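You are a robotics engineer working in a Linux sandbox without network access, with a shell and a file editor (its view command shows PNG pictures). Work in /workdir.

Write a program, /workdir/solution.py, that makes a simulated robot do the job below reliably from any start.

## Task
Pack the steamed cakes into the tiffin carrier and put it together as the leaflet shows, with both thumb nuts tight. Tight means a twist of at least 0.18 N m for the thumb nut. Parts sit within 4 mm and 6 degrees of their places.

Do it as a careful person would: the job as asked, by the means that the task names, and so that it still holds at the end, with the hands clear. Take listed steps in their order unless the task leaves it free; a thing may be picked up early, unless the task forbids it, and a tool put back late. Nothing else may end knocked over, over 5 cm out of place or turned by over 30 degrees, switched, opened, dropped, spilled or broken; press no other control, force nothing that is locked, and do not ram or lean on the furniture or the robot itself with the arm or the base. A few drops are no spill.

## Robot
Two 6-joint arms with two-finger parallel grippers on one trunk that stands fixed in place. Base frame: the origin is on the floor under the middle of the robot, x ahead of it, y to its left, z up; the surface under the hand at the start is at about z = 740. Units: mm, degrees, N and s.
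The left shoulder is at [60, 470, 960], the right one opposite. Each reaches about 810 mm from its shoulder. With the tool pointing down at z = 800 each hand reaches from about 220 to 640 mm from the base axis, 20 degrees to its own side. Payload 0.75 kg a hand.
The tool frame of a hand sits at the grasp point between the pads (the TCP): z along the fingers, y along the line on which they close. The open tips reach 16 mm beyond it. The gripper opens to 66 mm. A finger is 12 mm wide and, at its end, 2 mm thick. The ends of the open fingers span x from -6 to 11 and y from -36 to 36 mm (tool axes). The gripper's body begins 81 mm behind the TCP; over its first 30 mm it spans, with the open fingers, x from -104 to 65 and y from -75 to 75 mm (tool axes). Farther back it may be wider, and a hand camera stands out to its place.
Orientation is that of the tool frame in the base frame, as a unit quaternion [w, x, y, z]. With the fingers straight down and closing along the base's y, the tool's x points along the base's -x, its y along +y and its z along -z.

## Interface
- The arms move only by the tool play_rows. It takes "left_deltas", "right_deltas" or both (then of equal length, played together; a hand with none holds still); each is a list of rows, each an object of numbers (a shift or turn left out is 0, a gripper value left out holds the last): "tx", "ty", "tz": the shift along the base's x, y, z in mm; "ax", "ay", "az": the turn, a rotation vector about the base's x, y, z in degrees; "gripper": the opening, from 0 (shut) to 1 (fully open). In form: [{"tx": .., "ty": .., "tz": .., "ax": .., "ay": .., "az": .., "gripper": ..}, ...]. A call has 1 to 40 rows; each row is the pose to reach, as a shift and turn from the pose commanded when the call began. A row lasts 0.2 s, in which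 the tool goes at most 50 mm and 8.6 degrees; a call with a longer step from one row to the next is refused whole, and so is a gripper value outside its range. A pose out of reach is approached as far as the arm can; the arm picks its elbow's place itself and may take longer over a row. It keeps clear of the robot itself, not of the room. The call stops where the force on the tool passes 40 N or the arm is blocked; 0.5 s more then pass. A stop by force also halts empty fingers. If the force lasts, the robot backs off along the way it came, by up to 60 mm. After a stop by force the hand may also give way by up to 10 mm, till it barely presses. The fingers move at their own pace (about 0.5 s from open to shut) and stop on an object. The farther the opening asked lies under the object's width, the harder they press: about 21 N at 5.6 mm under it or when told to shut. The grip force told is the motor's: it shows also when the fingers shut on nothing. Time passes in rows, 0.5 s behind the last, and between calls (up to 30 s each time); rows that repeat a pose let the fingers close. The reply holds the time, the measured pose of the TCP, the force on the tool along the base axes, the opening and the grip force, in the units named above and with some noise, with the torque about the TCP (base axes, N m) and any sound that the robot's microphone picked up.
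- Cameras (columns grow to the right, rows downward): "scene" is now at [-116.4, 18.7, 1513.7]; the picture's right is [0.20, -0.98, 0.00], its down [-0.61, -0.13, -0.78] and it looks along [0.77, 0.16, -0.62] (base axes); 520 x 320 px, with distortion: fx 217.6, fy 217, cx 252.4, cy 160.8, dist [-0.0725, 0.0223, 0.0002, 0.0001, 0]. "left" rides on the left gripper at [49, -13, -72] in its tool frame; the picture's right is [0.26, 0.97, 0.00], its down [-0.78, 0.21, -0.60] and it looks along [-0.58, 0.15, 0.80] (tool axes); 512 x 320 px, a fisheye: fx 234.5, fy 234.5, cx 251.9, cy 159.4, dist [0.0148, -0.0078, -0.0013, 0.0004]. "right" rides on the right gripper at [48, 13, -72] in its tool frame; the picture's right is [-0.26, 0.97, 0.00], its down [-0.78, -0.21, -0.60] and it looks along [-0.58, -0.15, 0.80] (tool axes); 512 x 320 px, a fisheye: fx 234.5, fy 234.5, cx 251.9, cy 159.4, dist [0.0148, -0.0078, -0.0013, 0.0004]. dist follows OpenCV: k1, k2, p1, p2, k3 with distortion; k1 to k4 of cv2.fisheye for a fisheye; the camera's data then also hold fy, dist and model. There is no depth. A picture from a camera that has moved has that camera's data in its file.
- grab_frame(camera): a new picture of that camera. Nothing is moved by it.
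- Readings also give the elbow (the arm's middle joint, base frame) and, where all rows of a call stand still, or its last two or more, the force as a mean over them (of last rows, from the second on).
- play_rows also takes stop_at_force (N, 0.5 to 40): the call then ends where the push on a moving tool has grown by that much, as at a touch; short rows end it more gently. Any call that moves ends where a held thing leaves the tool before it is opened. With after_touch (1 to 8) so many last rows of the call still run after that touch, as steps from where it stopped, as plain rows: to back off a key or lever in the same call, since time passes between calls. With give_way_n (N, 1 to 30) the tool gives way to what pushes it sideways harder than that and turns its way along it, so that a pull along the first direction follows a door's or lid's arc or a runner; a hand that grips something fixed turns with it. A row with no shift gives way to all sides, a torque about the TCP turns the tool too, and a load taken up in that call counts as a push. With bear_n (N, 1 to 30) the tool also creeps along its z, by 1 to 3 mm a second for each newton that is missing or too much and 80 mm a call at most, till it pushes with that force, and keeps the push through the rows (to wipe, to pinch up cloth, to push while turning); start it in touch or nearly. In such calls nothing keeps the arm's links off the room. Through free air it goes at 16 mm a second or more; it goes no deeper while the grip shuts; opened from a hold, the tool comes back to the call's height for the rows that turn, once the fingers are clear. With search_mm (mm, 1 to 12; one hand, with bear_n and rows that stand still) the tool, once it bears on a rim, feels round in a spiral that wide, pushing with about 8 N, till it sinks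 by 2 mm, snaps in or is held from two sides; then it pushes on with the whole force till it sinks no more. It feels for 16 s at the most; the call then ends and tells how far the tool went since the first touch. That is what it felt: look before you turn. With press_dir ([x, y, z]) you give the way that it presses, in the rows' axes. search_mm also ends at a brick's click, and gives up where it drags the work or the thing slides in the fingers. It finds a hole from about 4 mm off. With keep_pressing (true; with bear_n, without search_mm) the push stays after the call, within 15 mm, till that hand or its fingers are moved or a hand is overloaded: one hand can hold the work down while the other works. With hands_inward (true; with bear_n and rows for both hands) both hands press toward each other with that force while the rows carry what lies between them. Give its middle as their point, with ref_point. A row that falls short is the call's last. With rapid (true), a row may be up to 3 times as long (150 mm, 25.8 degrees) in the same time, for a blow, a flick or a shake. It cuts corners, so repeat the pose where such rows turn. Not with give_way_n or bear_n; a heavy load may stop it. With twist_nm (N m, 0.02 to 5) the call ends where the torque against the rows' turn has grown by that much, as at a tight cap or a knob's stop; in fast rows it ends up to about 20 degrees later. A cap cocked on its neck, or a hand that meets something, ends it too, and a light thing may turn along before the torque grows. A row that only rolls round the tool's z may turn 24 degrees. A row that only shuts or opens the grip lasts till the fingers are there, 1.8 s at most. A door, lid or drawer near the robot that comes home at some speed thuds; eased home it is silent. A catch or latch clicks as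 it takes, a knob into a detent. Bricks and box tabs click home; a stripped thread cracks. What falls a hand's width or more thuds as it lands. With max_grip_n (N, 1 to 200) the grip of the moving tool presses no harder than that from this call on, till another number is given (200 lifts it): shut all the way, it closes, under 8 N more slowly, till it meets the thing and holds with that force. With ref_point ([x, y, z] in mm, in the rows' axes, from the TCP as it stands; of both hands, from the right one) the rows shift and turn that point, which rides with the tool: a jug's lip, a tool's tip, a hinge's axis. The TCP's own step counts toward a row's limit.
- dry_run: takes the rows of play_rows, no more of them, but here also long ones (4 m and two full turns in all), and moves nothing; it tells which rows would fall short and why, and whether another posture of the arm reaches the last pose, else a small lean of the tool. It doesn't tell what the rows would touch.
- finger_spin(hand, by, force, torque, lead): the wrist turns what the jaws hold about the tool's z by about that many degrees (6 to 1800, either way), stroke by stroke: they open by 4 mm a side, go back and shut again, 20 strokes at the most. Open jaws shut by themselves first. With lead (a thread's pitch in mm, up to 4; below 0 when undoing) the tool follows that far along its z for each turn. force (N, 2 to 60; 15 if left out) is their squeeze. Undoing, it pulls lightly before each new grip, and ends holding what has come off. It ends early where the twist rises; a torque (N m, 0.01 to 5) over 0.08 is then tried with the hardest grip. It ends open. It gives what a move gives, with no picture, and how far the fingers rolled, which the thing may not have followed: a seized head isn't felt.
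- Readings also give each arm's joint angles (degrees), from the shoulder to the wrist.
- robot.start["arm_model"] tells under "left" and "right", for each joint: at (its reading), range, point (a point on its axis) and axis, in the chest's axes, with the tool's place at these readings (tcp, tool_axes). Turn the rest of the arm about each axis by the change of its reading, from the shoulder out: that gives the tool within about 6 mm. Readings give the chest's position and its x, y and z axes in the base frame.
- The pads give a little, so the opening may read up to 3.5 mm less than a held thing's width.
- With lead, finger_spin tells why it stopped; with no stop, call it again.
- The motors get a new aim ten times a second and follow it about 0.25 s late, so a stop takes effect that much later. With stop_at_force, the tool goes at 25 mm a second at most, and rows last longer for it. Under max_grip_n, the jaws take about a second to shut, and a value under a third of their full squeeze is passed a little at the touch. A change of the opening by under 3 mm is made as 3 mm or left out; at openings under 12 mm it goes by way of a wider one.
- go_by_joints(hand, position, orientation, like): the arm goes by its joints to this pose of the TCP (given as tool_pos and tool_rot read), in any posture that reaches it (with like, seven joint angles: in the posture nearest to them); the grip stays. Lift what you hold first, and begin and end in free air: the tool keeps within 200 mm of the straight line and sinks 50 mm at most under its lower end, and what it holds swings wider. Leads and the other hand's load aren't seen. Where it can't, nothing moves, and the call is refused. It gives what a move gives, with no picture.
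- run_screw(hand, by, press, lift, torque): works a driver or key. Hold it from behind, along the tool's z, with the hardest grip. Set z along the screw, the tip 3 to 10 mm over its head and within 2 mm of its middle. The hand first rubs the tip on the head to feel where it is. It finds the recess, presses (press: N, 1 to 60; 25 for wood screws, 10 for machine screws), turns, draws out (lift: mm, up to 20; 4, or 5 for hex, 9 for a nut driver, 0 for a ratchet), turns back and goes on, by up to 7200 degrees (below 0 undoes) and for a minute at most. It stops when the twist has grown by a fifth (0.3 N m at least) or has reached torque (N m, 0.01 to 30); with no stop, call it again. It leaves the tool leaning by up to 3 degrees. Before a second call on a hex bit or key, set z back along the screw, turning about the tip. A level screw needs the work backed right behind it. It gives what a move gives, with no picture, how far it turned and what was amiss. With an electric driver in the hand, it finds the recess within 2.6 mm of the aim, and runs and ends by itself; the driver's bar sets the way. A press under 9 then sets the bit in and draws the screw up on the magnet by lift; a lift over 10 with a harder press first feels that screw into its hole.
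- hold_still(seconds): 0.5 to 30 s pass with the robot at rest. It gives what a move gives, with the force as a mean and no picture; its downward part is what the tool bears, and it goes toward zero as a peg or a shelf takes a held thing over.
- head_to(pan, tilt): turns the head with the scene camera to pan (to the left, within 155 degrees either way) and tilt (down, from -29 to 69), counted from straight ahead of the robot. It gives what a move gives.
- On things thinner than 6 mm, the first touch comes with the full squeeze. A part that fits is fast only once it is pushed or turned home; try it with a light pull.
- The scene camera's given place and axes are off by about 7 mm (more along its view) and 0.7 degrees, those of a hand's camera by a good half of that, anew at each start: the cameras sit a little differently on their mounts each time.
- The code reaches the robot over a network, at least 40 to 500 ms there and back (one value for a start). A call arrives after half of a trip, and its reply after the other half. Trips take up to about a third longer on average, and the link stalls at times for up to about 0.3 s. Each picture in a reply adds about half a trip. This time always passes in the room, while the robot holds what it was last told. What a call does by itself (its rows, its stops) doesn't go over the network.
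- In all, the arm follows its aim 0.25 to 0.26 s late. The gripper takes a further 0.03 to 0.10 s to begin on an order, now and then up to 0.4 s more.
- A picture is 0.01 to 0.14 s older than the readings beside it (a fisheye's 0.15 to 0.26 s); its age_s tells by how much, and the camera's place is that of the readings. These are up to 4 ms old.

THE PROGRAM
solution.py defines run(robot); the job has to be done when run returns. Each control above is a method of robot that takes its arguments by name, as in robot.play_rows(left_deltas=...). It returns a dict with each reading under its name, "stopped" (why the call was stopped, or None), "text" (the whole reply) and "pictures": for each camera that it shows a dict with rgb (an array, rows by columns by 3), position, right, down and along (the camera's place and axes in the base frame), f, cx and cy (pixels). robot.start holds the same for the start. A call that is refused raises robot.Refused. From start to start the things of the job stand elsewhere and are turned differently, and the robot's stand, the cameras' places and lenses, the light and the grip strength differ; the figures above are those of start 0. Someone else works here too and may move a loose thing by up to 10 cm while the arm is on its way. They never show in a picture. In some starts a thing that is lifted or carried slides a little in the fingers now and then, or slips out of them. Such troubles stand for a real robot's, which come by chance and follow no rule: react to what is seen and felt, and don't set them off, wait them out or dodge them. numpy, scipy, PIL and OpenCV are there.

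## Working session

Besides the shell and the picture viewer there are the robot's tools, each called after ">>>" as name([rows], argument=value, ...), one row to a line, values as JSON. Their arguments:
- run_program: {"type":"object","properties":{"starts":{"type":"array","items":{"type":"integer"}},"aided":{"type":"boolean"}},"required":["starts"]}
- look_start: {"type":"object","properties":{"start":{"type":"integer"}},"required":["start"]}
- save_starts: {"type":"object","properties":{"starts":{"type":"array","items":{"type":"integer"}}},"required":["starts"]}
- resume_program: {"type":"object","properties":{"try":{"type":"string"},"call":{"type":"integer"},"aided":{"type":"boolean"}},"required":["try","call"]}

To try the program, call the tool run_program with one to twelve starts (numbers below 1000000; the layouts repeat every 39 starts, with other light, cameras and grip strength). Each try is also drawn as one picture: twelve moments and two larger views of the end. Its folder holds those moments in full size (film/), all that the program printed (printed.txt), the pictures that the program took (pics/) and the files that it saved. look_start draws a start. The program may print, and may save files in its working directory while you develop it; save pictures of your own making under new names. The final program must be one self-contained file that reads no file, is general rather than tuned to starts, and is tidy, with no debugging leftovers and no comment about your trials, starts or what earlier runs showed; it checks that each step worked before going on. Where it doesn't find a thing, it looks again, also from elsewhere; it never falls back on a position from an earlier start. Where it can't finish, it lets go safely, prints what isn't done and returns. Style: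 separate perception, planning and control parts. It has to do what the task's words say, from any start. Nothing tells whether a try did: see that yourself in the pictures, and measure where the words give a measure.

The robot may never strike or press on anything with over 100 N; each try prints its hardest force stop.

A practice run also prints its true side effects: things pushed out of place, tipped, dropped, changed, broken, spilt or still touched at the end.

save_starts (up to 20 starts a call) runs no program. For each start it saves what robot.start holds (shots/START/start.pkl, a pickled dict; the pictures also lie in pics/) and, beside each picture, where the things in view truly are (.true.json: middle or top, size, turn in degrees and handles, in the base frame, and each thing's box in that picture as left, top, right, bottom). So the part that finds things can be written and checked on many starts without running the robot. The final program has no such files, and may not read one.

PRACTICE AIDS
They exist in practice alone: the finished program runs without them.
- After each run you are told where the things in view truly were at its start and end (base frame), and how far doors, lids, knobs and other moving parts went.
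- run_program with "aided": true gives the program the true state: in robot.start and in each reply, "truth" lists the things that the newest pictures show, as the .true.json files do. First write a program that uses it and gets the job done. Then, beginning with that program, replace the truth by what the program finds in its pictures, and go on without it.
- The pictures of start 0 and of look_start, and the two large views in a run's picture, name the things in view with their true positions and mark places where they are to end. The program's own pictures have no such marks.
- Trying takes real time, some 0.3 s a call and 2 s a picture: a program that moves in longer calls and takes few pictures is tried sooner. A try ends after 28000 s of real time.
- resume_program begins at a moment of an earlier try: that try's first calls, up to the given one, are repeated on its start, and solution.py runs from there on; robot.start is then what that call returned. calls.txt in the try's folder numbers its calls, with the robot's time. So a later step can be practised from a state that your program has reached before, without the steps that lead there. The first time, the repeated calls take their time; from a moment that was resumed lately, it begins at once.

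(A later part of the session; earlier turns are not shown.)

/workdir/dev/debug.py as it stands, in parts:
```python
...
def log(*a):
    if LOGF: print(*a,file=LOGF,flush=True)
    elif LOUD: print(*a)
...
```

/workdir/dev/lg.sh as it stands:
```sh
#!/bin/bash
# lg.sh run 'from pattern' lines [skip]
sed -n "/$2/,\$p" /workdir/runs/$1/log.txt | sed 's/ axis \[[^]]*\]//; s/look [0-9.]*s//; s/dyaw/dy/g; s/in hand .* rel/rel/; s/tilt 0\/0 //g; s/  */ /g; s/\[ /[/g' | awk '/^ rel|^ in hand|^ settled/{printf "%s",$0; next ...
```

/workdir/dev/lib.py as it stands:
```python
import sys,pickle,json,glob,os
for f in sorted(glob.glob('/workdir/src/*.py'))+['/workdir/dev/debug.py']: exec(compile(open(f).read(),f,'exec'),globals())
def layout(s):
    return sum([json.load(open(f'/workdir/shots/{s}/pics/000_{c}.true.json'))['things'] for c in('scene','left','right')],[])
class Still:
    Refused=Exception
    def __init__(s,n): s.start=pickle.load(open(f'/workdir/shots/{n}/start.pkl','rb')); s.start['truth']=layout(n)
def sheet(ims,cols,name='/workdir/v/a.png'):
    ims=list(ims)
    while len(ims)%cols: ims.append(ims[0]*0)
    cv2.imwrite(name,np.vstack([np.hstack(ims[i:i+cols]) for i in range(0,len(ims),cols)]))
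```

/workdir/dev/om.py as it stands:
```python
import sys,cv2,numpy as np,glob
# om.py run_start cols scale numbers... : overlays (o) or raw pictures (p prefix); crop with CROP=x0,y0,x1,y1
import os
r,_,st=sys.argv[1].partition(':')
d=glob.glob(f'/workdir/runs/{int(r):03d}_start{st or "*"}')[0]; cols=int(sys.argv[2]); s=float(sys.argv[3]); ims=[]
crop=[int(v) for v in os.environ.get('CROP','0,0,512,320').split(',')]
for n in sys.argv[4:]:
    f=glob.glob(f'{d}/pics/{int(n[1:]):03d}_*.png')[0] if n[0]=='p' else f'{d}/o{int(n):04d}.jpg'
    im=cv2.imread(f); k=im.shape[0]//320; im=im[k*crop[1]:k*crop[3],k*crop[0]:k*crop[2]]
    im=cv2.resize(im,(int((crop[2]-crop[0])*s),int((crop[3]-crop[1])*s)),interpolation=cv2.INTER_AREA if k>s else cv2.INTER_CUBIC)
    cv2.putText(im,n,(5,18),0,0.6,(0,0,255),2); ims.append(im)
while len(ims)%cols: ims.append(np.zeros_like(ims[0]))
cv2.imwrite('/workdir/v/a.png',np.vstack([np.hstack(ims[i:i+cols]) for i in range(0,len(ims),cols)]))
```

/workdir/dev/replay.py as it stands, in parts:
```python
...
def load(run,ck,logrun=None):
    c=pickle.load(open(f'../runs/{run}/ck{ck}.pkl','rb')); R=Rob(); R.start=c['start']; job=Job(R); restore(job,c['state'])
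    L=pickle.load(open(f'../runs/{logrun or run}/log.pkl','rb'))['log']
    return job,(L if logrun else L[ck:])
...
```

```bash
cd /workdir; W=260 dev/lg.sh 021_start16 '== put the green pan' 75 | cut -c1-250
```

```text
== put the green pan on the frame [27] t=102
 PLAN green pan [628.1 343.5 749. ] yaw -93.3 tilt 0.0 left pick -> park [659.6 373.6 749. ] yaw 90.0 tilt 0.0 cost 12.8 lean 15>15 (1.1s)
 [29] t=108 green pan 761 0.89 true[-9 -5 0] dy -0; BAD [('frame', 45, 0.27)] settled [-1.1 0.5 1.1 -0.1 -0.1 0. ]
 TAKE green pan True gap 3.0
 [33] t=116 green pan 690 0.84 true[-9 -5 0] tilt 1/1 dy -0; BAD [('frame', 85, 0.38), ('yellow pan', 15, 0.13)] in hand [-6. 60.9 42. ] gap 3.0
 PLAN green pan [626.8 348.7 775.3] yaw -90.4 tilt 0.7 left held -> park [659.3 373.2 749. ] yaw -90.0 tilt 0.0 cost 12.7 lean 15>15 (0.8s)
 [35] t=120 green pan 691 0.85 true[-10 -6 0] dy 0; BAD [('frame', 26, 0.0)] in hand [-6. 60.9 41.9] gap 3.0 settled [-0.2 0.1 0. -0. 0.1 0. ]
 [40] t=129 green pan 686 0.92 true[-10 -6 0] dy -0; 
 PLAN green pan [659.5 371.3 749. ] yaw -90.1 tilt 0.0 left pick -> seat [632.6 123.1 765. ] yaw -95.1 tilt 0.0 cost 13.1 lean 30>30 (0.1s)
 [43] t=142 green pan 553 0.95 true[-10 -6 0] dy -0;  settled [-0.5 0.2 0.6 -0.2 0.1 -0.3]
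 TAKE green pan True gap 4.4
 [47] t=149 green pan 697 0.90 true[-10 -5 0] tilt 2/1 dy 0;  in hand [-20.2 -58.9 38.7] gap 4.1
 PLAN green pan [655.1 368. 773.1] yaw -90.9 tilt 1.6 left held -> seat [632.1 122.9 765. ] yaw -94.6 tilt 0.0 cost 2.0 lean 30>29 (0.0s)
 -- fit [47]
 [49] t=155 frame 2 1.00 true[32 -10 0] dy -2; green pan 709 0.79 true[-11 -6 1] tilt 1/2 dy 0; 
 FOUND yellow pan [601.3 -92.1 749. ] yaw -93.4 tilt 0.0 true[-11 -6 0] dy -0
 FOUND pink cake [462.3 -221.2 749. ] yaw -0.0 tilt 0.0 true[-12 -6 0] tilt 0/0 rel [0. 1.1 198.9] yaw -0.3 tilt 1.0 F [-0.7, -0.5, -2.1]
 [51] t=160 frame 16 0.44 true[32 -10 0] dy -2; green pan 707 0.87 true[-11 -6 0] tilt 0/1 dy 0;  rel [-1.3 0.1 148. ] yaw -0.3 tilt 0.4 F [-8.2, 4.4, -3.5] settled [0.6 -0.9 -2.7 -0.2 -0.1 0.4]
 [55] t=166 frame 32 0.28 true[32 -10 0] dy -2; green pan 696 0.88 true[-11 -5 0] dy 0;  rel [0.5 -2.5 127.9] yaw -0.3 tilt 0.2 F [4.5, -3.8, -1.0]
 [57] t=170 frame 38 0.47 true[32 -10 0] dy -2; green pan 694 0.88 true[-10 -6 0] dy 0;  rel [-1.2 -2.5 114.4] yaw -0.4 tilt 0.3 F [-4.6, 3.7, -3.4]
 [59] t=175 frame 66 0.53 true[32 -9 0] dy -1; green pan 695 0.89 true[-10 -7 1] dy 0;  rel [2.2 -2.3 16.6] yaw -0.9 tilt 0.2 F [-0.6, 0.3, -0.5]
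 THREADED settled [2. 0.6 0.7 0.1 -0.3 -0. ]
 [62] t=180 frame inf 1.00 true[31 -9 0] dy -2; green pan 623 0.85 true[-10 -6 0] dy 0; 
 FOUND frame [630.6 124.1 749. ] yaw -94.7 tilt 0.0 true[31 -9 0] dy -2
 SITS green pan off [1.1 -0.6 0.4] tilt 0.4 true[-10 -6 0] dy 0
== bring the frame within reach [62] t=180
 SITE [570.6 379.1 749. ] yaw -94.7 tilt 0.0 move [-60. 255. 0.] reach [516.8 531.1] blockers ['pink pan'] (2.5s)
 PLAN none pink pan
 SITE [465.6 169.1 749. ] yaw -109.7 tilt 0.0 move [-165. 45. -15.] reach [488.2 531.9] blockers ['handle', 'nut'] (3.7s)
 PLAN handle [476. 134.1 749. ] yaw -93.5 tilt 0.0 left pick -> park [609.2 376.8 749. ] yaw 90.0 tilt 0.0 cost 6.3 lean 0>0 (0.2s)
 PLAN handle [476. 134.1 749. ] yaw -93.5 tilt 0.0 left pick -> park [609.2 376.8 749. ] yaw 90.0 tilt 0.0 cost 6.3 lean 0>0 (0.1s)
 [64] t=193 handle 276 0.64 true[-11 -4 0] dy -0; BAD [('frame', 72, 0.19)] settled [-0.7 1.3 1.7 0.1 0.1 0.1]
 TAKE handle True gap 17.0
 [68] t=201 handle 155 0.74 true[-11 -5 -1] tilt 1/1 dy -1; BAD [('frame', 112, 0.12)] in hand [4.3 -0.6 61.4] gap 17.0
 PLAN handle [475.3 134.1 776.9] yaw -93.6 tilt 1.4 left held -> park [607.9 356.8 749. ] yaw -75.0 tilt 0.0 cost 6.5 lean 0>2 (0.1s)
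 [70] t=207 handle 149 0.62 true[-10 -5 -1] tilt 0/2 dy 0;  in hand [4.5 -0.7 61.6] gap 17.0 settled [0.5 -0.2 0.1 0. -0.2 0. ]
 [75] t=216 handle 266 0.77 true[-10 -5 0] dy -1; 
 SITE [465.7 169.2 749. ] yaw -109.7 tilt 0.0 move [-165. 45. -15.] reach [488.2 531.9] blockers ['nut'] (2.7s)
 PLAN nut [416.9 99.7 749. ] yaw 0.0 tilt 0.0 left pick -> park [564. 289.3 749. ] yaw 90.0 tilt 0.0 cost 11.6 lean 0>0 (1.4s)
 PLAN nut [416.9 99.7 749. ] yaw 0.0 tilt 0.0 left pick -> park [564. 289.3 749. ] yaw 90.0 tilt 0.0 cost 11.6 lean 0>0 (1.3s)
 [77] t=228 nut 81 0.99 true[-11 -5 0] tilt 0/0; BAD [('frame', 168, 0.2)] settled [-1.6 0.4 -1.2 0.3 0.3 0.1]
 TAKE nut True gap 24.8
 [81] t=236 nut 58 1.00 true[-11 -5 0] tilt 1/2; BAD [('frame', 60, 0.02)] in hand [-1.6 0.3 20. ] gap 24.8
 PLAN nut [417.2 99.7 778.8] yaw 0.0 tilt 0.8 left held -> park [564. 289.3 749. ] yaw 30.0 tilt 0.0 cost 10.6 lean 0>0 (0.9s)
 [83] t=241 nut 58 1.00 true[-9 -5 0] tilt 0/1; BAD [('frame', 161, 0.03), ('green pan', 109, 0.11)] in hand [-1.7 0.4 20. ] gap 24.8 settled [1.4 -0.6 0. -0.1 -0.4 0.1]
 [88] t=251 nut 81 0.96 true[-9 -5 0] tilt 0/0; BAD [('frame', 159, 0.01), ('green pan', 167, 0.12)]
 SITE [466.2 169.5 749. ] yaw -109.8 tilt 0.0 move [-165. 45. -15.] reach [488.7 531.9] blockers [] (2.1s)
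 [90] t=261 green pan 644 0.93 true[-10 -6 0] dy 0; BAD [('frame', 102, 0.03)]
 TAKE green pan False gap 30.0
 SITE [466.5 169.9 749. ] yaw -109.8 tilt 0.0 move [-165. 45. -15.] reach [488.8 531.8] blockers [] (1.7s)
 [93] t=277 green pan 499 0.92 true[-11 -6 1] tilt 1/1 dy 1; BAD [('frame', 168, 0.08)]
 [94] stopped: stopped in row 9 (left hand): the force on the tool passed its limit at 40 N (the readings are from after the stop); the commanded pose is now the measured one
PRINT Trying again: the left arm was stopped: stopped in row 9 (left hand): the force on the tool passed its limit at 40 N (the readings are from after the stop); the commanded pose is now the measured one.
 SITE [467.4 170.6 749. ] yaw -110.5 tilt 0.0 move [-165. 45. -15.] reach [490. 531.2] blockers [] (2.1s)
 [96] t=286 green pan 505 0.92 true[-11 -6 0] tilt 2/3 dy 0; BAD [('frame', 163, 0.09)]
 [97] stopped: stopped in row 8 (left hand): the force on the tool passed its limit at 40 N (the readings are from after the stop); the commanded pose is now the measured one
PRINT Trying again: the left arm was stopped: stopped in row 8 (left hand): the force on the tool passed its limit at 40 N (the readings are from after the stop); the commanded pose is now the measured one.
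 SITE [438.6 171.1 749. ] yaw -96.1 tilt 0.0 move [-195. 45. 0.] reach [446.4 526.6] blockers [] (1.8s)
 [99] t=295 green pan 610 0.88 true[-11 -6 1] dy 0; BAD [('frame', 163, 0.03)]
 [100] stopped: stopped in row 7 (left hand): the force on the tool passed its limit at 40 N (the readings are from after the stop); the commanded pose is now the measured one
PRINT Trying again: the left arm was stopped: stopped in row 7 (left hand): the force on the tool passed its limit at 40 N (the readings are from after the stop); the commanded pose is now the measured one.
 SITE [438.7 171.1 749. ] yaw -96.1 tilt 0.0 move [-195. 45. -0.] reach [446.4 526.7] blockers [] (1.8s)
 [102] t=304 green pan 619 0.60 true[-15 -5 2] tilt 2/0 dy -3; BAD [('frame', 190, 0.09)] settled [-0.7 -13.7 15.7 -1.1 -1.8 -1.4]
 TAKE green pan True gap 2.6
 [108] t=318 frame 67 0.15 true[-66 4 0] dy -2; green pan 377 0.55 true[-17 -5 3] tilt 4/1 dy 18;  rel [-9.2 34.5 19.6] yaw -7.6 tilt 4.0 F [8.3, -5.5, 7.7]
 [110] t=323 frame 91 0.20 true[-94 -10 0] dy -18; green pan 454 0.82 true[-10 -5 0] tilt 5/4 dy 0; BAD [('handle', 34, 0.12)] settled [1.8 3.3 -0.4 -0. -0.1 0.3]
PRINT Trying again: the frame is not where it was.
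 [115] t=337 BAD [('green pan', 631, 0.11), ('green cake', 37, 0.08), ('brown cake', 42, 0.17)]
 FOUND handle [595.1 376.1 749. ] yaw -79.9 tilt 0.0 true[-10 -5 0] dy 0
 [117] t=344 BAD [('green pan', 547, 0.29), ('brown cake', 42, 0.12)]
 [119] t=350 BAD [('green pan', 583, 0.25), ('green cake', 38, 0.21), ('brown cake', 41, 0.22)]
 [121] t=355 BAD [('green pan', 383, 0.21), ('green cake', 37, 0.24), ('brown cake', 39, 0.0)]
 [123] t=361 BAD [('green cake', 38, 0.16), ('brown cake', 15, 0.33)]
 [125] t=365 BAD [('green pan', 295, 0.22), ('green cake', 32, 0.28), ('brown cake', 34, 0.29)]
 [127] t=371 BAD [('board', 113, 0.13), ('cover', 80, 0.21), ('green pan', 304, 0.05), ('pink pan', 188, 0.23), ('handle', 97, 0.29), ('brown cake', 22, 0.18), ('green cake', 32, 0.06), ('pink cake', 30, 0.2), ('nut', 23, 0.13)]
```

View /workdir/runs/021_start16/film.png

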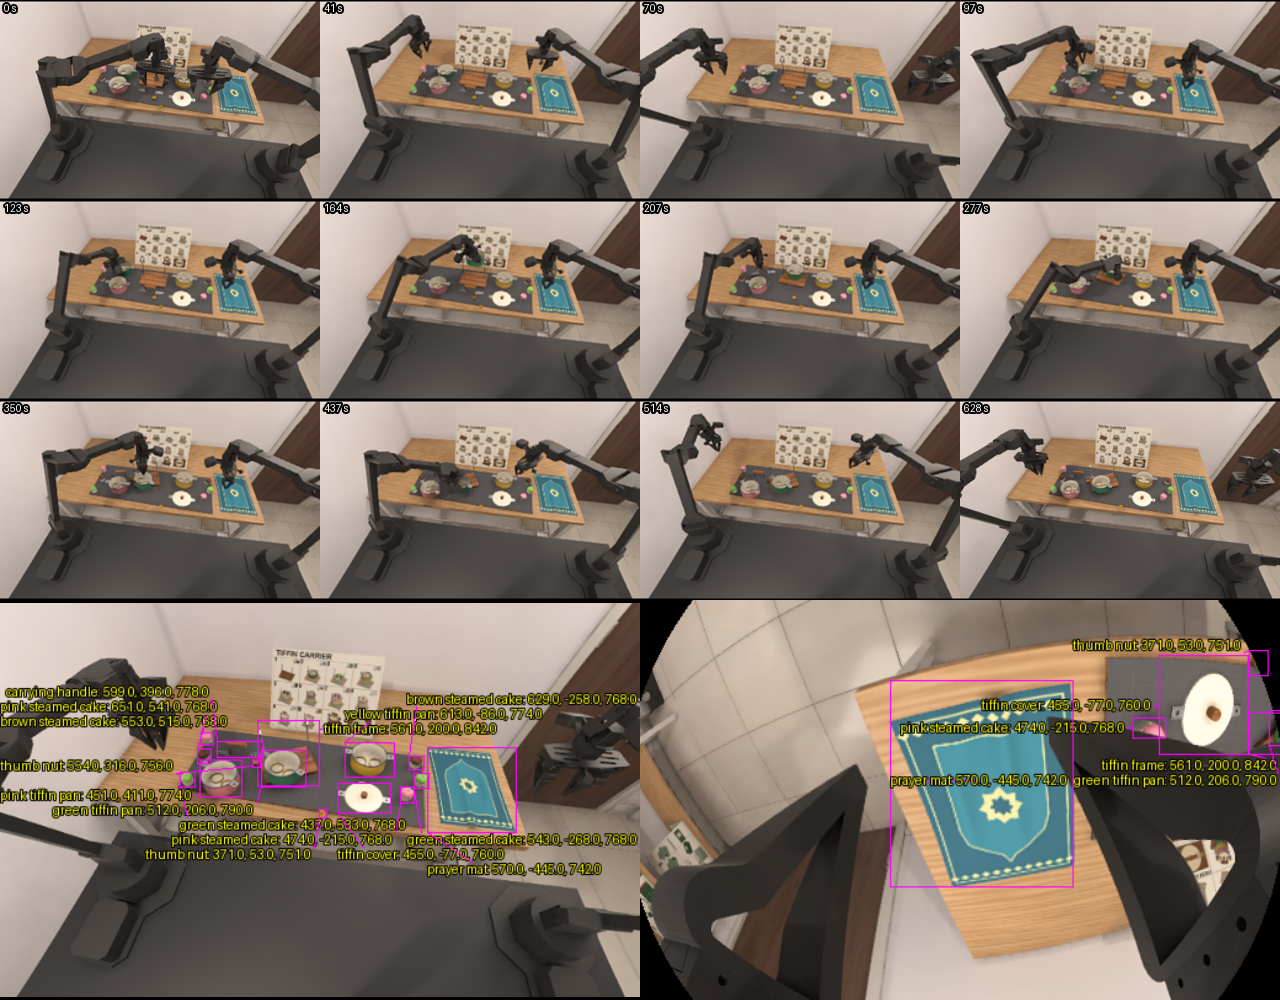

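```bash
cd /workdir; W=250 dev/lg.sh 021_start16 '== find the' 34 | cut -c1-250; cd dev; python3 - <<'E'
import pickle
L=pickle.load(open('../runs/021_start16/log.pkl','rb'))
last=None
for i,(k,a,r) in enumerate([(0,0,L['start'])]+L['log'][:100]):
    for x in r.get('truth') or []:
        if 'frame' in x['name'] and (x['centre'],x['yaw'])!=last: last=(x['centre'],x['yaw']); print(i,last)
E
python3 om.py 021:16 3 0.66 29 33 49 51 55 57 59 62 64
```

```text
== find the things [0] t=0
 [0] t=0 
 FOUND frame [595.6 120.3 749. ] yaw -93.9 tilt 0.0 true[-4 -13 0] dy -1
 FOUND handle [482.8 128.7 749. ] yaw -94.2 tilt 0.0 true[-4 -10 0] dy -1
 FOUND nut [370.8 40.7 746.6] yaw 149.3 tilt 48.5 true[-5 -10 1] tilt 49/48
 [0] t=0 BAD [('board', 282, 0.44), ('nut', 22, 0.18)]
 FOUND cover [484.1 -87.6 749. ] yaw -97.7 tilt 0.0 true[29 -11 0] dy -5
 FOUND green cake [552.6 -280.7 755.2] yaw -61.3 tilt 14.6 true[13 -16 6] tilt 15/0
 FOUND pink cake [493.1 -227.6 749. ] yaw -0.0 tilt 0.0 true[19 -13 0] tilt 0/0
 FOUND nut [394.2 39.1 761.7] yaw 31.6 tilt 89.5 true[29 -10 11] tilt 89/48
 [3] t=18 
 FOUND green pan [629.7 340.7 749. ] yaw -93.6 tilt 0.0 true[-7 -8 0] dy -1
 FOUND pink pan [488.3 361.3 749. ] yaw -91.8 tilt 0.0 true[-8 -8 0] dy 0
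 FOUND green cake [429.8 525.3 749. ] yaw -0.0 tilt 0.0 true[-7 -8 0] tilt 0/0
 [5] t=27 
 FOUND brown cake [546.1 508.4 749. ] yaw 0.0 tilt 0.0 true[-7 -7 0] tilt 0/0
 [7] t=33 BAD [('board', 197, 0.38), ('cover', 93, 0.15), ('pink pan', 52, 0.04), ('green cake', 39, 0.36)]
 FOUND frame [625.3 131.3 749. ] yaw -95.5 tilt 0.0 true[25 -2 0] dy -3
 FOUND yellow pan [626.5 -89.2 749. ] yaw -97.3 tilt 0.0 true[15 -3 0] dy -4
 FOUND handle [513.7 142.9 749. ] yaw -96.6 tilt 0.0 true[27 4 0] dy -4
 FOUND brown cake [632.3 -260.8 749. ] yaw 0.0 tilt 0.0 true[3 -3 0] tilt 0/0
 [9] t=41 BAD [('board', 65, 0.22), ('yellow pan', 231, 0.13), ('handle', 67, 0.19)]
 FOUND frame [637.3 121. 749. ] yaw -96.1 tilt 0.0 true[37 -12 0] dy -3
 FOUND brown cake [647.8 -273.4 749. ] yaw 0.0 tilt 0.0 true[19 -15 0] tilt 0/0
 [11] t=48 BAD [('board', 88, 0.31), ('green cake', 31, 0.29), ('pink cake', 46, 0.28), ('brown cake', 36, 0.36)]
 [13] t=52 BAD [('board', 107, 0.08), ('yellow pan', 146, 0.4)]
 [16] t=63 
 FOUND cover [444.4 -82.6 749. ] yaw -93.5 tilt 0.0 true[-11 -6 0] dy -1
 FOUND yellow pan [602.5 -92.1 749. ] yaw -93.2 tilt 0.0 true[-9 -6 0] dy -0
 FOUND handle [477.5 133.9 749. ] yaw -93.4 tilt 0.0 true[-9 -5 0] dy -0
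 FOUND nut [418.4 99.5 749. ] yaw 0.0 tilt 0.0 true[-10 -6 0] tilt 0/0
 [19] t=75 BAD [('board', 167, 0.08), ('green pan', 172, 0.18), ('yellow pan', 304, 0.12), ('pink pan', 187, 0.2), ('brown cake', 22, 0.23), ('green cake', 31, 0.1), ('nut', 28, 0.07)]
 FOUND cover [480. -84.4 749. ] yaw -95.9 tilt 0.0 true[25 -7 0] dy -3
 FOUND handle [521.6 130.8 749. ] yaw -95.2 tilt 0.0 true[35 -8 0] dy -2
0 ([600.0, 133.0, 842.0], -93.0)
69 ([608.0, 138.0, 842.0], -98.0)
82 ([623.0, 162.0, 842.0], -107.0)
92 ([626.0, 161.0, 844.0], -107.0)
93 ([625.0, 161.0, 844.0], -107.0)
94 ([635.0, 158.0, 850.0], -107.0)
95 ([628.0, 159.0, 845.0], -107.0)
97 ([635.0, 157.0, 849.0], -106.0)
98 ([631.0, 152.0, 842.0], -100.0)
100 ([635.0, 146.0, 842.0], -96.0)
```

View /workdir/v/a.png

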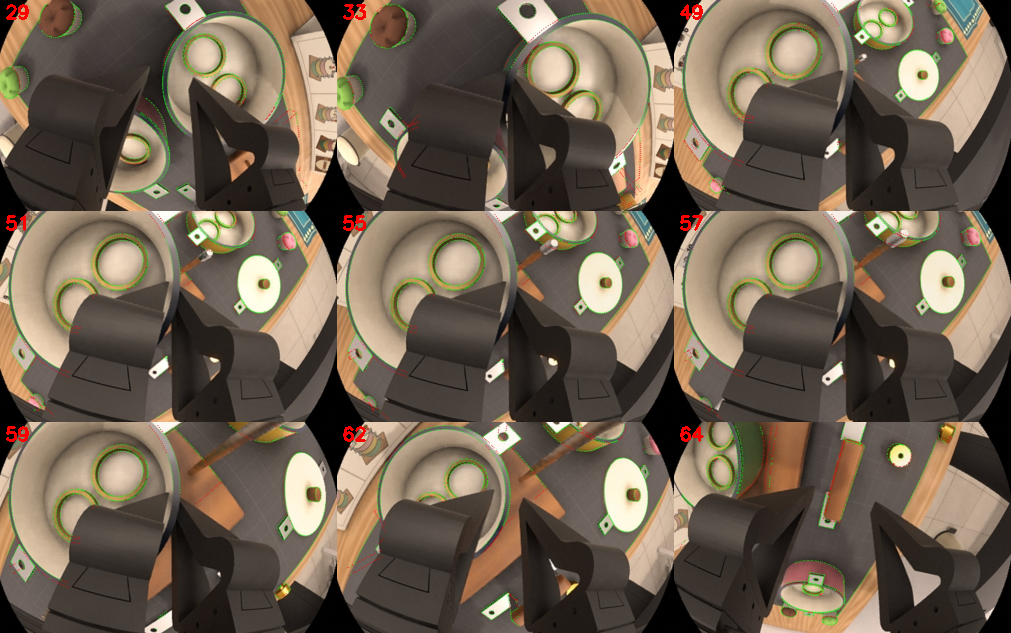

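```bash
cd /workdir/dev; python3 om.py 021:16 2 1 0 7 9 19 ; W=250 ./lg.sh 021_start16 '== find the' 14 33| cut -c1-250
```

```text
 FOUND handle [521.6 130.8 749. ] yaw -95.2 tilt 0.0 true[35 -8 0] dy -2
 [21] t=84 BAD [('green cake', 33, 0.27), ('pink cake', 45, 0.24), ('brown cake', 34, 0.32)]
 FOUND frame [590.1 127.4 749. ] yaw -93.5 tilt 0.0 true[-10 -6 0] dy -0
 FOUND cover [444.6 -82.8 749. ] yaw -93.3 tilt 0.0 true[-10 -6 0] dy -0
 FOUND handle [477.6 133.4 749. ] yaw -93.3 tilt 0.0 true[-9 -6 0] dy -0
 [23] t=90 BAD [('board', 266, 0.25), ('green pan', 15, 0.13), ('pink pan', 64, 0.03), ('handle', 126, 0.04), ('nut', 17, 0.06), ('nut', 23, 0.04)]
 FOUND frame [632.5 122.9 749. ] yaw -95.1 tilt 0.0 true[32 -10 0] dy -2
 FOUND cover [479.3 -86. 749. ] yaw -95.5 tilt 0.0 true[24 -9 0] dy -3
 FOUND yellow pan [637.8 -98.1 749. ] yaw -95.6 tilt 0.0 true[26 -12 0] dy -3
 [25] t=96 BAD [('frame', 154, 0.38), ('yellow pan', 155, 0.23), ('green cake', 34, 0.15), ('pink cake', 40, 0.35), ('brown cake', 29, 0.14)]
 FOUND cover [444.8 -83.1 749. ] yaw -93.7 tilt 0.0 true[-10 -6 0] dy -1
 [27] t=102 BAD [('frame', 236, 0.36), ('yellow pan', 143, 0.28), ('pink cake', 37, 0.43)]
 FOUND pink cake [641.9 534.7 749. ] yaw 0.0 tilt 0.0 true[-9 -6 0] tilt 0/0
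== put the green pan on the frame [27] t=102
```

View /workdir/v/a.png

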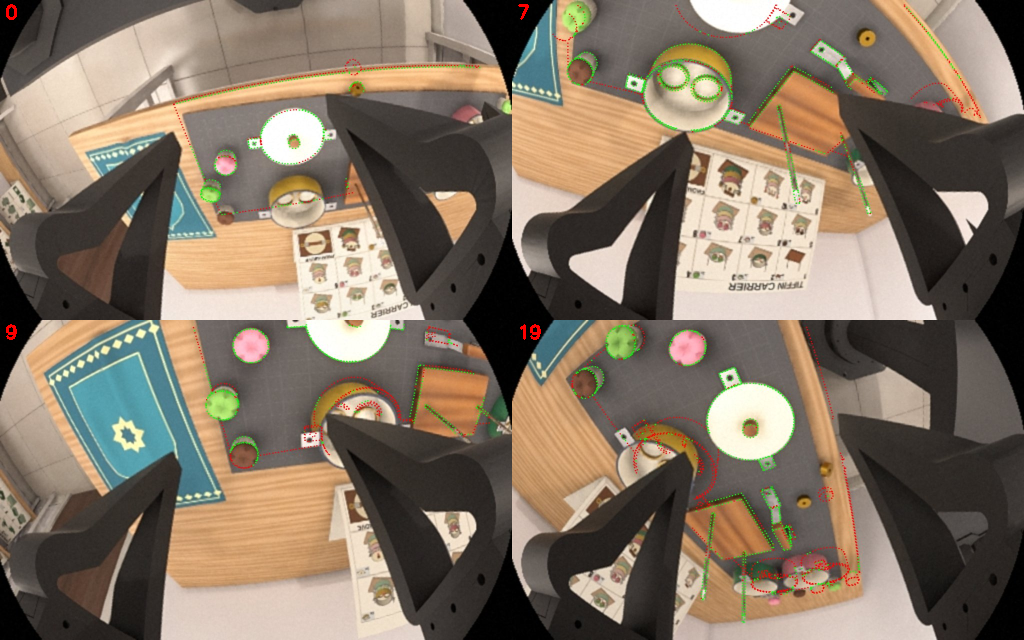

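```bash
cd /workdir; for r in runs/019_* runs/021_*; do echo -n "$r looks $(grep -c ' look ' $r/log.txt) : "; grep -o "^ *\[[0-9]*\]\|('board', [0-9]*, [0-9.]*)" $r/log.txt | awk '/board/{printf "%s%s ", p, $2 $3} {p=$1}' | cut -c1-420; echo; done; ls dev; ls shots | wc -l
```

```text
runs/019_start0 looks 235 : 
runs/019_start13 looks 165 : 
runs/019_start3 looks 153 : 
runs/019_start8 looks 170 : [10]96,0.45) [18]36,0.22) [58]105,0.15) [64]83,0.12) [83]16,0.06) [103]68,0.29) [110]67,0.19) [115]87,0.09) [158]104,0.44) [172]80,0.35) [178]111,0.44) [184]145,0.43) [196]72,0.44) 

runs/021_start1 looks 314 : [470]152,0.05) [725]84,0.08) 

runs/021_start14 looks 211 : 
runs/021_start16 looks 88 : [0]282,0.44) [7]197,0.38) [9]65,0.22) [11]88,0.31) [13]107,0.08) [19]167,0.08) [23]266,0.25) [127]113,0.13) [129]98,0.29) [171]112,0.16) [175]162,0.15) [183]229,0.09) [185]64,0.3) [199]203,0.2) [203]80,0.34) [207]164,0.17) [209]77,0.23) [217]93,0.34) 

runs/021_start19 looks 397 : [38]52,0.38) [283]161,0.44) 

runs/021_start22 looks 146 : 
runs/021_start27 looks 154 : 
runs/021_start34 looks 72 : 
runs/021_start5 looks 164 : [499]98,0.26) 

ba.py
base.py
colours.json
colours_new.json
debug.py
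e1.py
e2.py
fake.py
fitfinger.py
fitfinger2.py
full.py
jr.py
kin.py
lay.py
learncol.py
lg.sh
lib.py
map.py
mk.sh
mont.py
o0000.jpg
om.py
poses005.pkl
replay.py
rs.sh
sag.py
sag2.py
sag3.py
shapes0.py
t1.py
t10.py
t2.py
t3.py
t4.py
t5.py
t6.py
t7.py
t8.py
t9.py
tq.py
tr.py
up.py
x1.py
x2.py
x3.py
x4.py
x5.py
39
```

```bash
cd /workdir/dev; for f in t1 t2 t3; do echo "--- $f"; head -30 $f.py; done; python3 om.py 019:8 3 0.66 10 58 64 103 110 115; W=250 ./lg.sh 019_start8 '== find the' 30 | cut -c1-200
```

```text
--- t1
import sys; sys.path.insert(0,'dev')
import lib; from lib import *
os.chdir('v')
for s in (0,5,15):
    robot,rig,sc=aided_start(Still(s))
    for a in rig.arms: print(a.linkage.local,a.camera.local[:3,3],step_between(a.linkage.read,a.pose),np.abs(a.chain.tool(a.chain.joints(a.pose))-a.pose).max(),a.chain.joints(a.linkage.read)-a.linkage.joints)
a=pose((0,0,0),tool_turn(10,30)); b=pose((100,0,0),tool_turn(150,5,10))
for l in(0,-1):
    P=glide(a,b,1,l); print(len(P),np.abs(P[-1]-b).max(),[round(norm(step_between(x,y)[3:]),1) for x,y in zip([a,*P],P)][:6])
for d in (10,39,41,79,81,119,121,400): print(d,np.diff(np.r_[0,glide(a,shifted(a,[d,0,0]))[:,0,3]]))
--- t2
import sys; sys.path.insert(0,'dev')
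from lib import *
from kin import *
st=pickle.load(open('shots/15/start.pkl','rb')); mounts={h:mount_of(st,h) for h in('left','right')}
d=pickle.load(open('runs/006_start15/log.pkl','rb'))
for l in d['log']:
    if l['name']!='sweep': continue
    v=hand_view(l,mounts); th=[t for t in truth_things(l['truth']) if not t.tilted]
    f=Fit(v,th,{v:[7,7,7,3,3,3.5]},[t for t in th if t.kind!='table']).search().refine((5,4,3,2,2,2))
    T=v.pose@inverse(v.mount); qr=ik('left',v.tool_read[:3,3],v.tool_read[:3,:3]); qt=ik('left',T[:3,3],T[:3,:3])
    print(np.round(qr,1),np.round(step_between(v.tool_read,T),2),np.round(qt-qr,2),np.round(f.doubt(v),2))
--- t3
import sys; sys.path.insert(0,'dev')
from lib import *
from kin import *
np.set_printoptions(linewidth=200,suppress=True)
for h,last,Tr,T in pickle.load(open('dev/poses005.pkl','rb')):
    qr=ik(h,Tr[:3,3],Tr[:3,:3]); qt=ik(h,T[:3,3],T[:3,:3])
    print(h[0],np.round(qr,0),np.round(qt-qr,2),np.round(step_between(Tr,T),1))
== find the things [0] t=0
 [0] t=0 
 FOUND frame [601.3 86.7 749. ] yaw -90.0 tilt 0.0 true[1 2 0] dy -0
 FOUND cover [411.8 -123.3 749. ] yaw -117.9 tilt 0.0 true[1 2 0] dy 0
 FOUND green pan [614.5 281.5 749. ] yaw -90.5 tilt 0.0 true[3 2 0] dy -1
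 FOUND handle [488. 86.9 749. ] yaw -90.2 tilt 0.0 true[1 2 0] dy -0
 FOUND green cake [425.9 440.7 749. ] yaw -0.0 tilt 0.0 true[2 5 0] tilt 0/0
 FOUND nut [436.4 97.2 749. ] yaw 0.0 tilt 0.0 true[1 2 0] tilt 0/0
 FOUND nut [406.2 52.2 749. ] yaw 0.0 tilt 0.0 true[1 2 0] tilt 0/0
 [0] t=0 
 FOUND yellow pan [624.2 -131.9 749. ] yaw -90.6 tilt 0.0 true[-1 1 0] dy -1
 FOUND brown cake [642.5 -263.5 749. ] yaw -0.0 tilt 0.0 true[-2 1 0] tilt 0/0
 FOUND pink cake [393. -283.6 749. ] yaw 0.0 tilt 0.0 true[-2 3 0] tilt 0/0
 FOUND green cake [536.3 -326. 748.3] yaw -59.3 tilt 16.3 true[-2 3 -1] tilt 16/0
 [2] t=8 
 FOUND pink pan [468.3 305.9 749. ] yaw -90.4 tilt 0.0 true[1 3 0] dy -0
 FOUND brown cake [417.3 506. 755.1] yaw 90.0 tilt 18.9 true[2 -12 10] tilt 19/17
 [4] t=14 
 FOUND brown cake [420.5 515.7 754. ] yaw 89.6 tilt 18.7 true[4 -2 9] tilt 19/17
 [6] t=18 
 [8] t=21 
 [10] t=23 BAD [('board', 96, 0.45)]
 [12] t=26 
 [14] t=30 
 [16] t=33 
 [18] t=38 BAD [('board', 36, 0.22)]
 [20] t=40 
 [22] t=45 
 FOUND pink cake [609.4 481.8 749. ] yaw -0.0 tilt 0.0 true[0 2 0] tilt 0/0
== put the green pan on the frame [22] t=45
```

View /workdir/v/a.png

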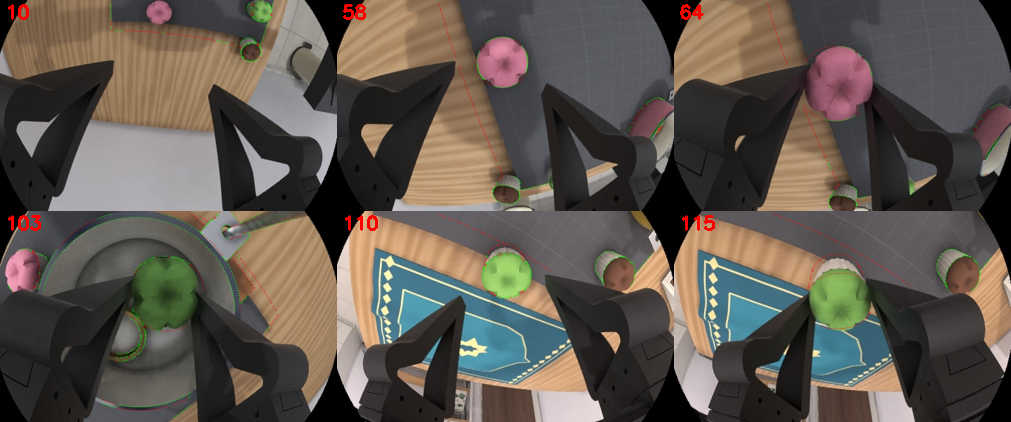

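>>> save_starts(starts=[39,40,41,42,43,44,45,46,47,48,49,50,51,52,53,54,55,56,57,58])

```text
shots/39: start.pkl, pics/000_scene.true.json, pics/000_right.true.json, pics/000_left.true.json
shots/40: start.pkl, pics/000_scene.true.json, pics/000_right.true.json, pics/000_left.true.json
shots/41: start.pkl, pics/000_scene.true.json, pics/000_right.true.json, pics/000_left.true.json
shots/42: start.pkl, pics/000_scene.true.json, pics/000_right.true.json, pics/000_left.true.json
shots/43: start.pkl, pics/000_scene.true.json, pics/000_right.true.json, pics/000_left.true.json
shots/44: start.pkl, pics/000_scene.true.json, pics/000_right.true.json, pics/000_left.true.json
shots/45: start.pkl, pics/000_scene.true.json, pics/000_right.true.json, pics/000_left.true.json
shots/46: start.pkl, pics/000_scene.true.json, pics/000_right.true.json, pics/000_left.true.json
shots/47: start.pkl, pics/000_scene.true.json, pics/000_right.true.json, pics/000_left.true.json
shots/48: start.pkl, pics/000_scene.true.json, pics/000_right.true.json, pics/000_left.true.json
shots/49: start.pkl, pics/000_scene.true.json, pics/000_right.true.json, pics/000_left.true.json
shots/50: start.pkl, pics/000_scene.true.json, pics/000_right.true.json, pics/000_left.true.json
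shots/51: start.pkl, pics/000_scene.true.json, pics/000_right.true.json, pics/000_left.true.json
shots/52: start.pkl, pics/000_scene.true.json, pics/000_right.true.json, pics/000_left.true.json
shots/53: start.pkl, pics/000_scene.true.json, pics/000_right.true.json, pics/000_left.true.json
shots/54: start.pkl, pics/000_scene.true.json, pics/000_right.true.json, pics/000_left.true.json
shots/55: start.pkl, pics/000_scene.true.json, pics/000_right.true.json, pics/000_left.true.json
shots/56: start.pkl, pics/000_scene.true.json, pics/000_right.true.json, pics/000_left.true.json
shots/57: start.pkl, pics/000_scene.true.json, pics/000_right.true.json, pics/000_left.true.json
shots/58: start.pkl, pics/000_scene.true.json, pics/000_right.true.json, pics/000_left.true.json
```

>>> save_starts(starts=[59,60,61,62,63,64,65,66,67,68,69,70,71,72,73,74,75,76,77,78])

```text
shots/59: start.pkl, pics/000_scene.true.json, pics/000_right.true.json, pics/000_left.true.json
shots/60: start.pkl, pics/000_scene.true.json, pics/000_right.true.json, pics/000_left.true.json
shots/61: start.pkl, pics/000_scene.true.json, pics/000_right.true.json, pics/000_left.true.json
shots/62: start.pkl, pics/000_scene.true.json, pics/000_right.true.json, pics/000_left.true.json
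shots/63: start.pkl, pics/000_scene.true.json, pics/000_right.true.json, pics/000_left.true.json
shots/64: start.pkl, pics/000_scene.true.json, pics/000_right.true.json, pics/000_left.true.json
shots/65: start.pkl, pics/000_scene.true.json, pics/000_right.true.json, pics/000_left.true.json
shots/66: start.pkl, pics/000_scene.true.json, pics/000_right.true.json, pics/000_left.true.json
shots/67: start.pkl, pics/000_scene.true.json, pics/000_right.true.json, pics/000_left.true.json
shots/68: start.pkl, pics/000_scene.true.json, pics/000_right.true.json, pics/000_left.true.json
shots/69: start.pkl, pics/000_scene.true.json, pics/000_right.true.json, pics/000_left.true.json
shots/70: start.pkl, pics/000_scene.true.json, pics/000_right.true.json, pics/000_left.true.json
shots/71: start.pkl, pics/000_scene.true.json, pics/000_right.true.json, pics/000_left.true.json
shots/72: start.pkl, pics/000_scene.true.json, pics/000_right.true.json, pics/000_left.true.json
shots/73: start.pkl, pics/000_scene.true.json, pics/000_right.true.json, pics/000_left.true.json
shots/74: start.pkl, pics/000_scene.true.json, pics/000_right.true.json, pics/000_left.true.json
shots/75: start.pkl, pics/000_scene.true.json, pics/000_right.true.json, pics/000_left.true.json
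shots/76: start.pkl, pics/000_scene.true.json, pics/000_right.true.json, pics/000_left.true.json
shots/77: start.pkl, pics/000_scene.true.json, pics/000_right.true.json, pics/000_left.true.json
shots/78: start.pkl, pics/000_scene.true.json, pics/000_right.true.json, pics/000_left.true.json
```

```bash
cd /workdir/dev; nproc; grep -l find_board *.py; cat t4.py | head -40
```

```text
2
t5.py
t6.py
from lib import *
ims=[]
for s in range(39):
    for c in('left','right'):
        J=json.load(open(f'/workdir/shots/{s}/pics/000_{c}.true.json'))['things']; im=cv2.imread(f'/workdir/shots/{s}/pics/000_{c}.png')
        for t in J:
            if t.get('tilt',0)>15 and KIND(t['name']) in SOLIDS:
                P=pickle.load(open(f'/workdir/shots/{s}/start.pkl','rb'))['pictures'][c]; x,y=View(P,Node('c',camera_pose(P))).project(np.array(t['centre'])).astype(int); b=t.get('box') or [x,y,x,y]; x,y=(b[0]+b[2])//2,(b[1]+b[3])//2
                p=np.pad(im,((30,30),(30,30),(0,0)))[y+6:y+54,x+6:x+54]
                if p.shape[:2]!=(48,48): continue
                p=cv2.resize(p,None,fx=4,fy=4,interpolation=cv2.INTER_CUBIC); cv2.putText(p,f"{s}{c[0]} {t['tilt']}",(2,14),0,.5,(0,0,255),1); ims.append(p)
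sheet(ims,8)
for s in range(39):
    L=layout(s); b=[t for t in L if 'board' in t['name']][0]
    print(s,b['centre'][:2],{(KIND(t['name']),tuple(np.subtract(t['centre'],b['centre']).astype(int).tolist()),t['yaw'],t['tilt']) for t in L if t.get('tilt',0)>30})
```

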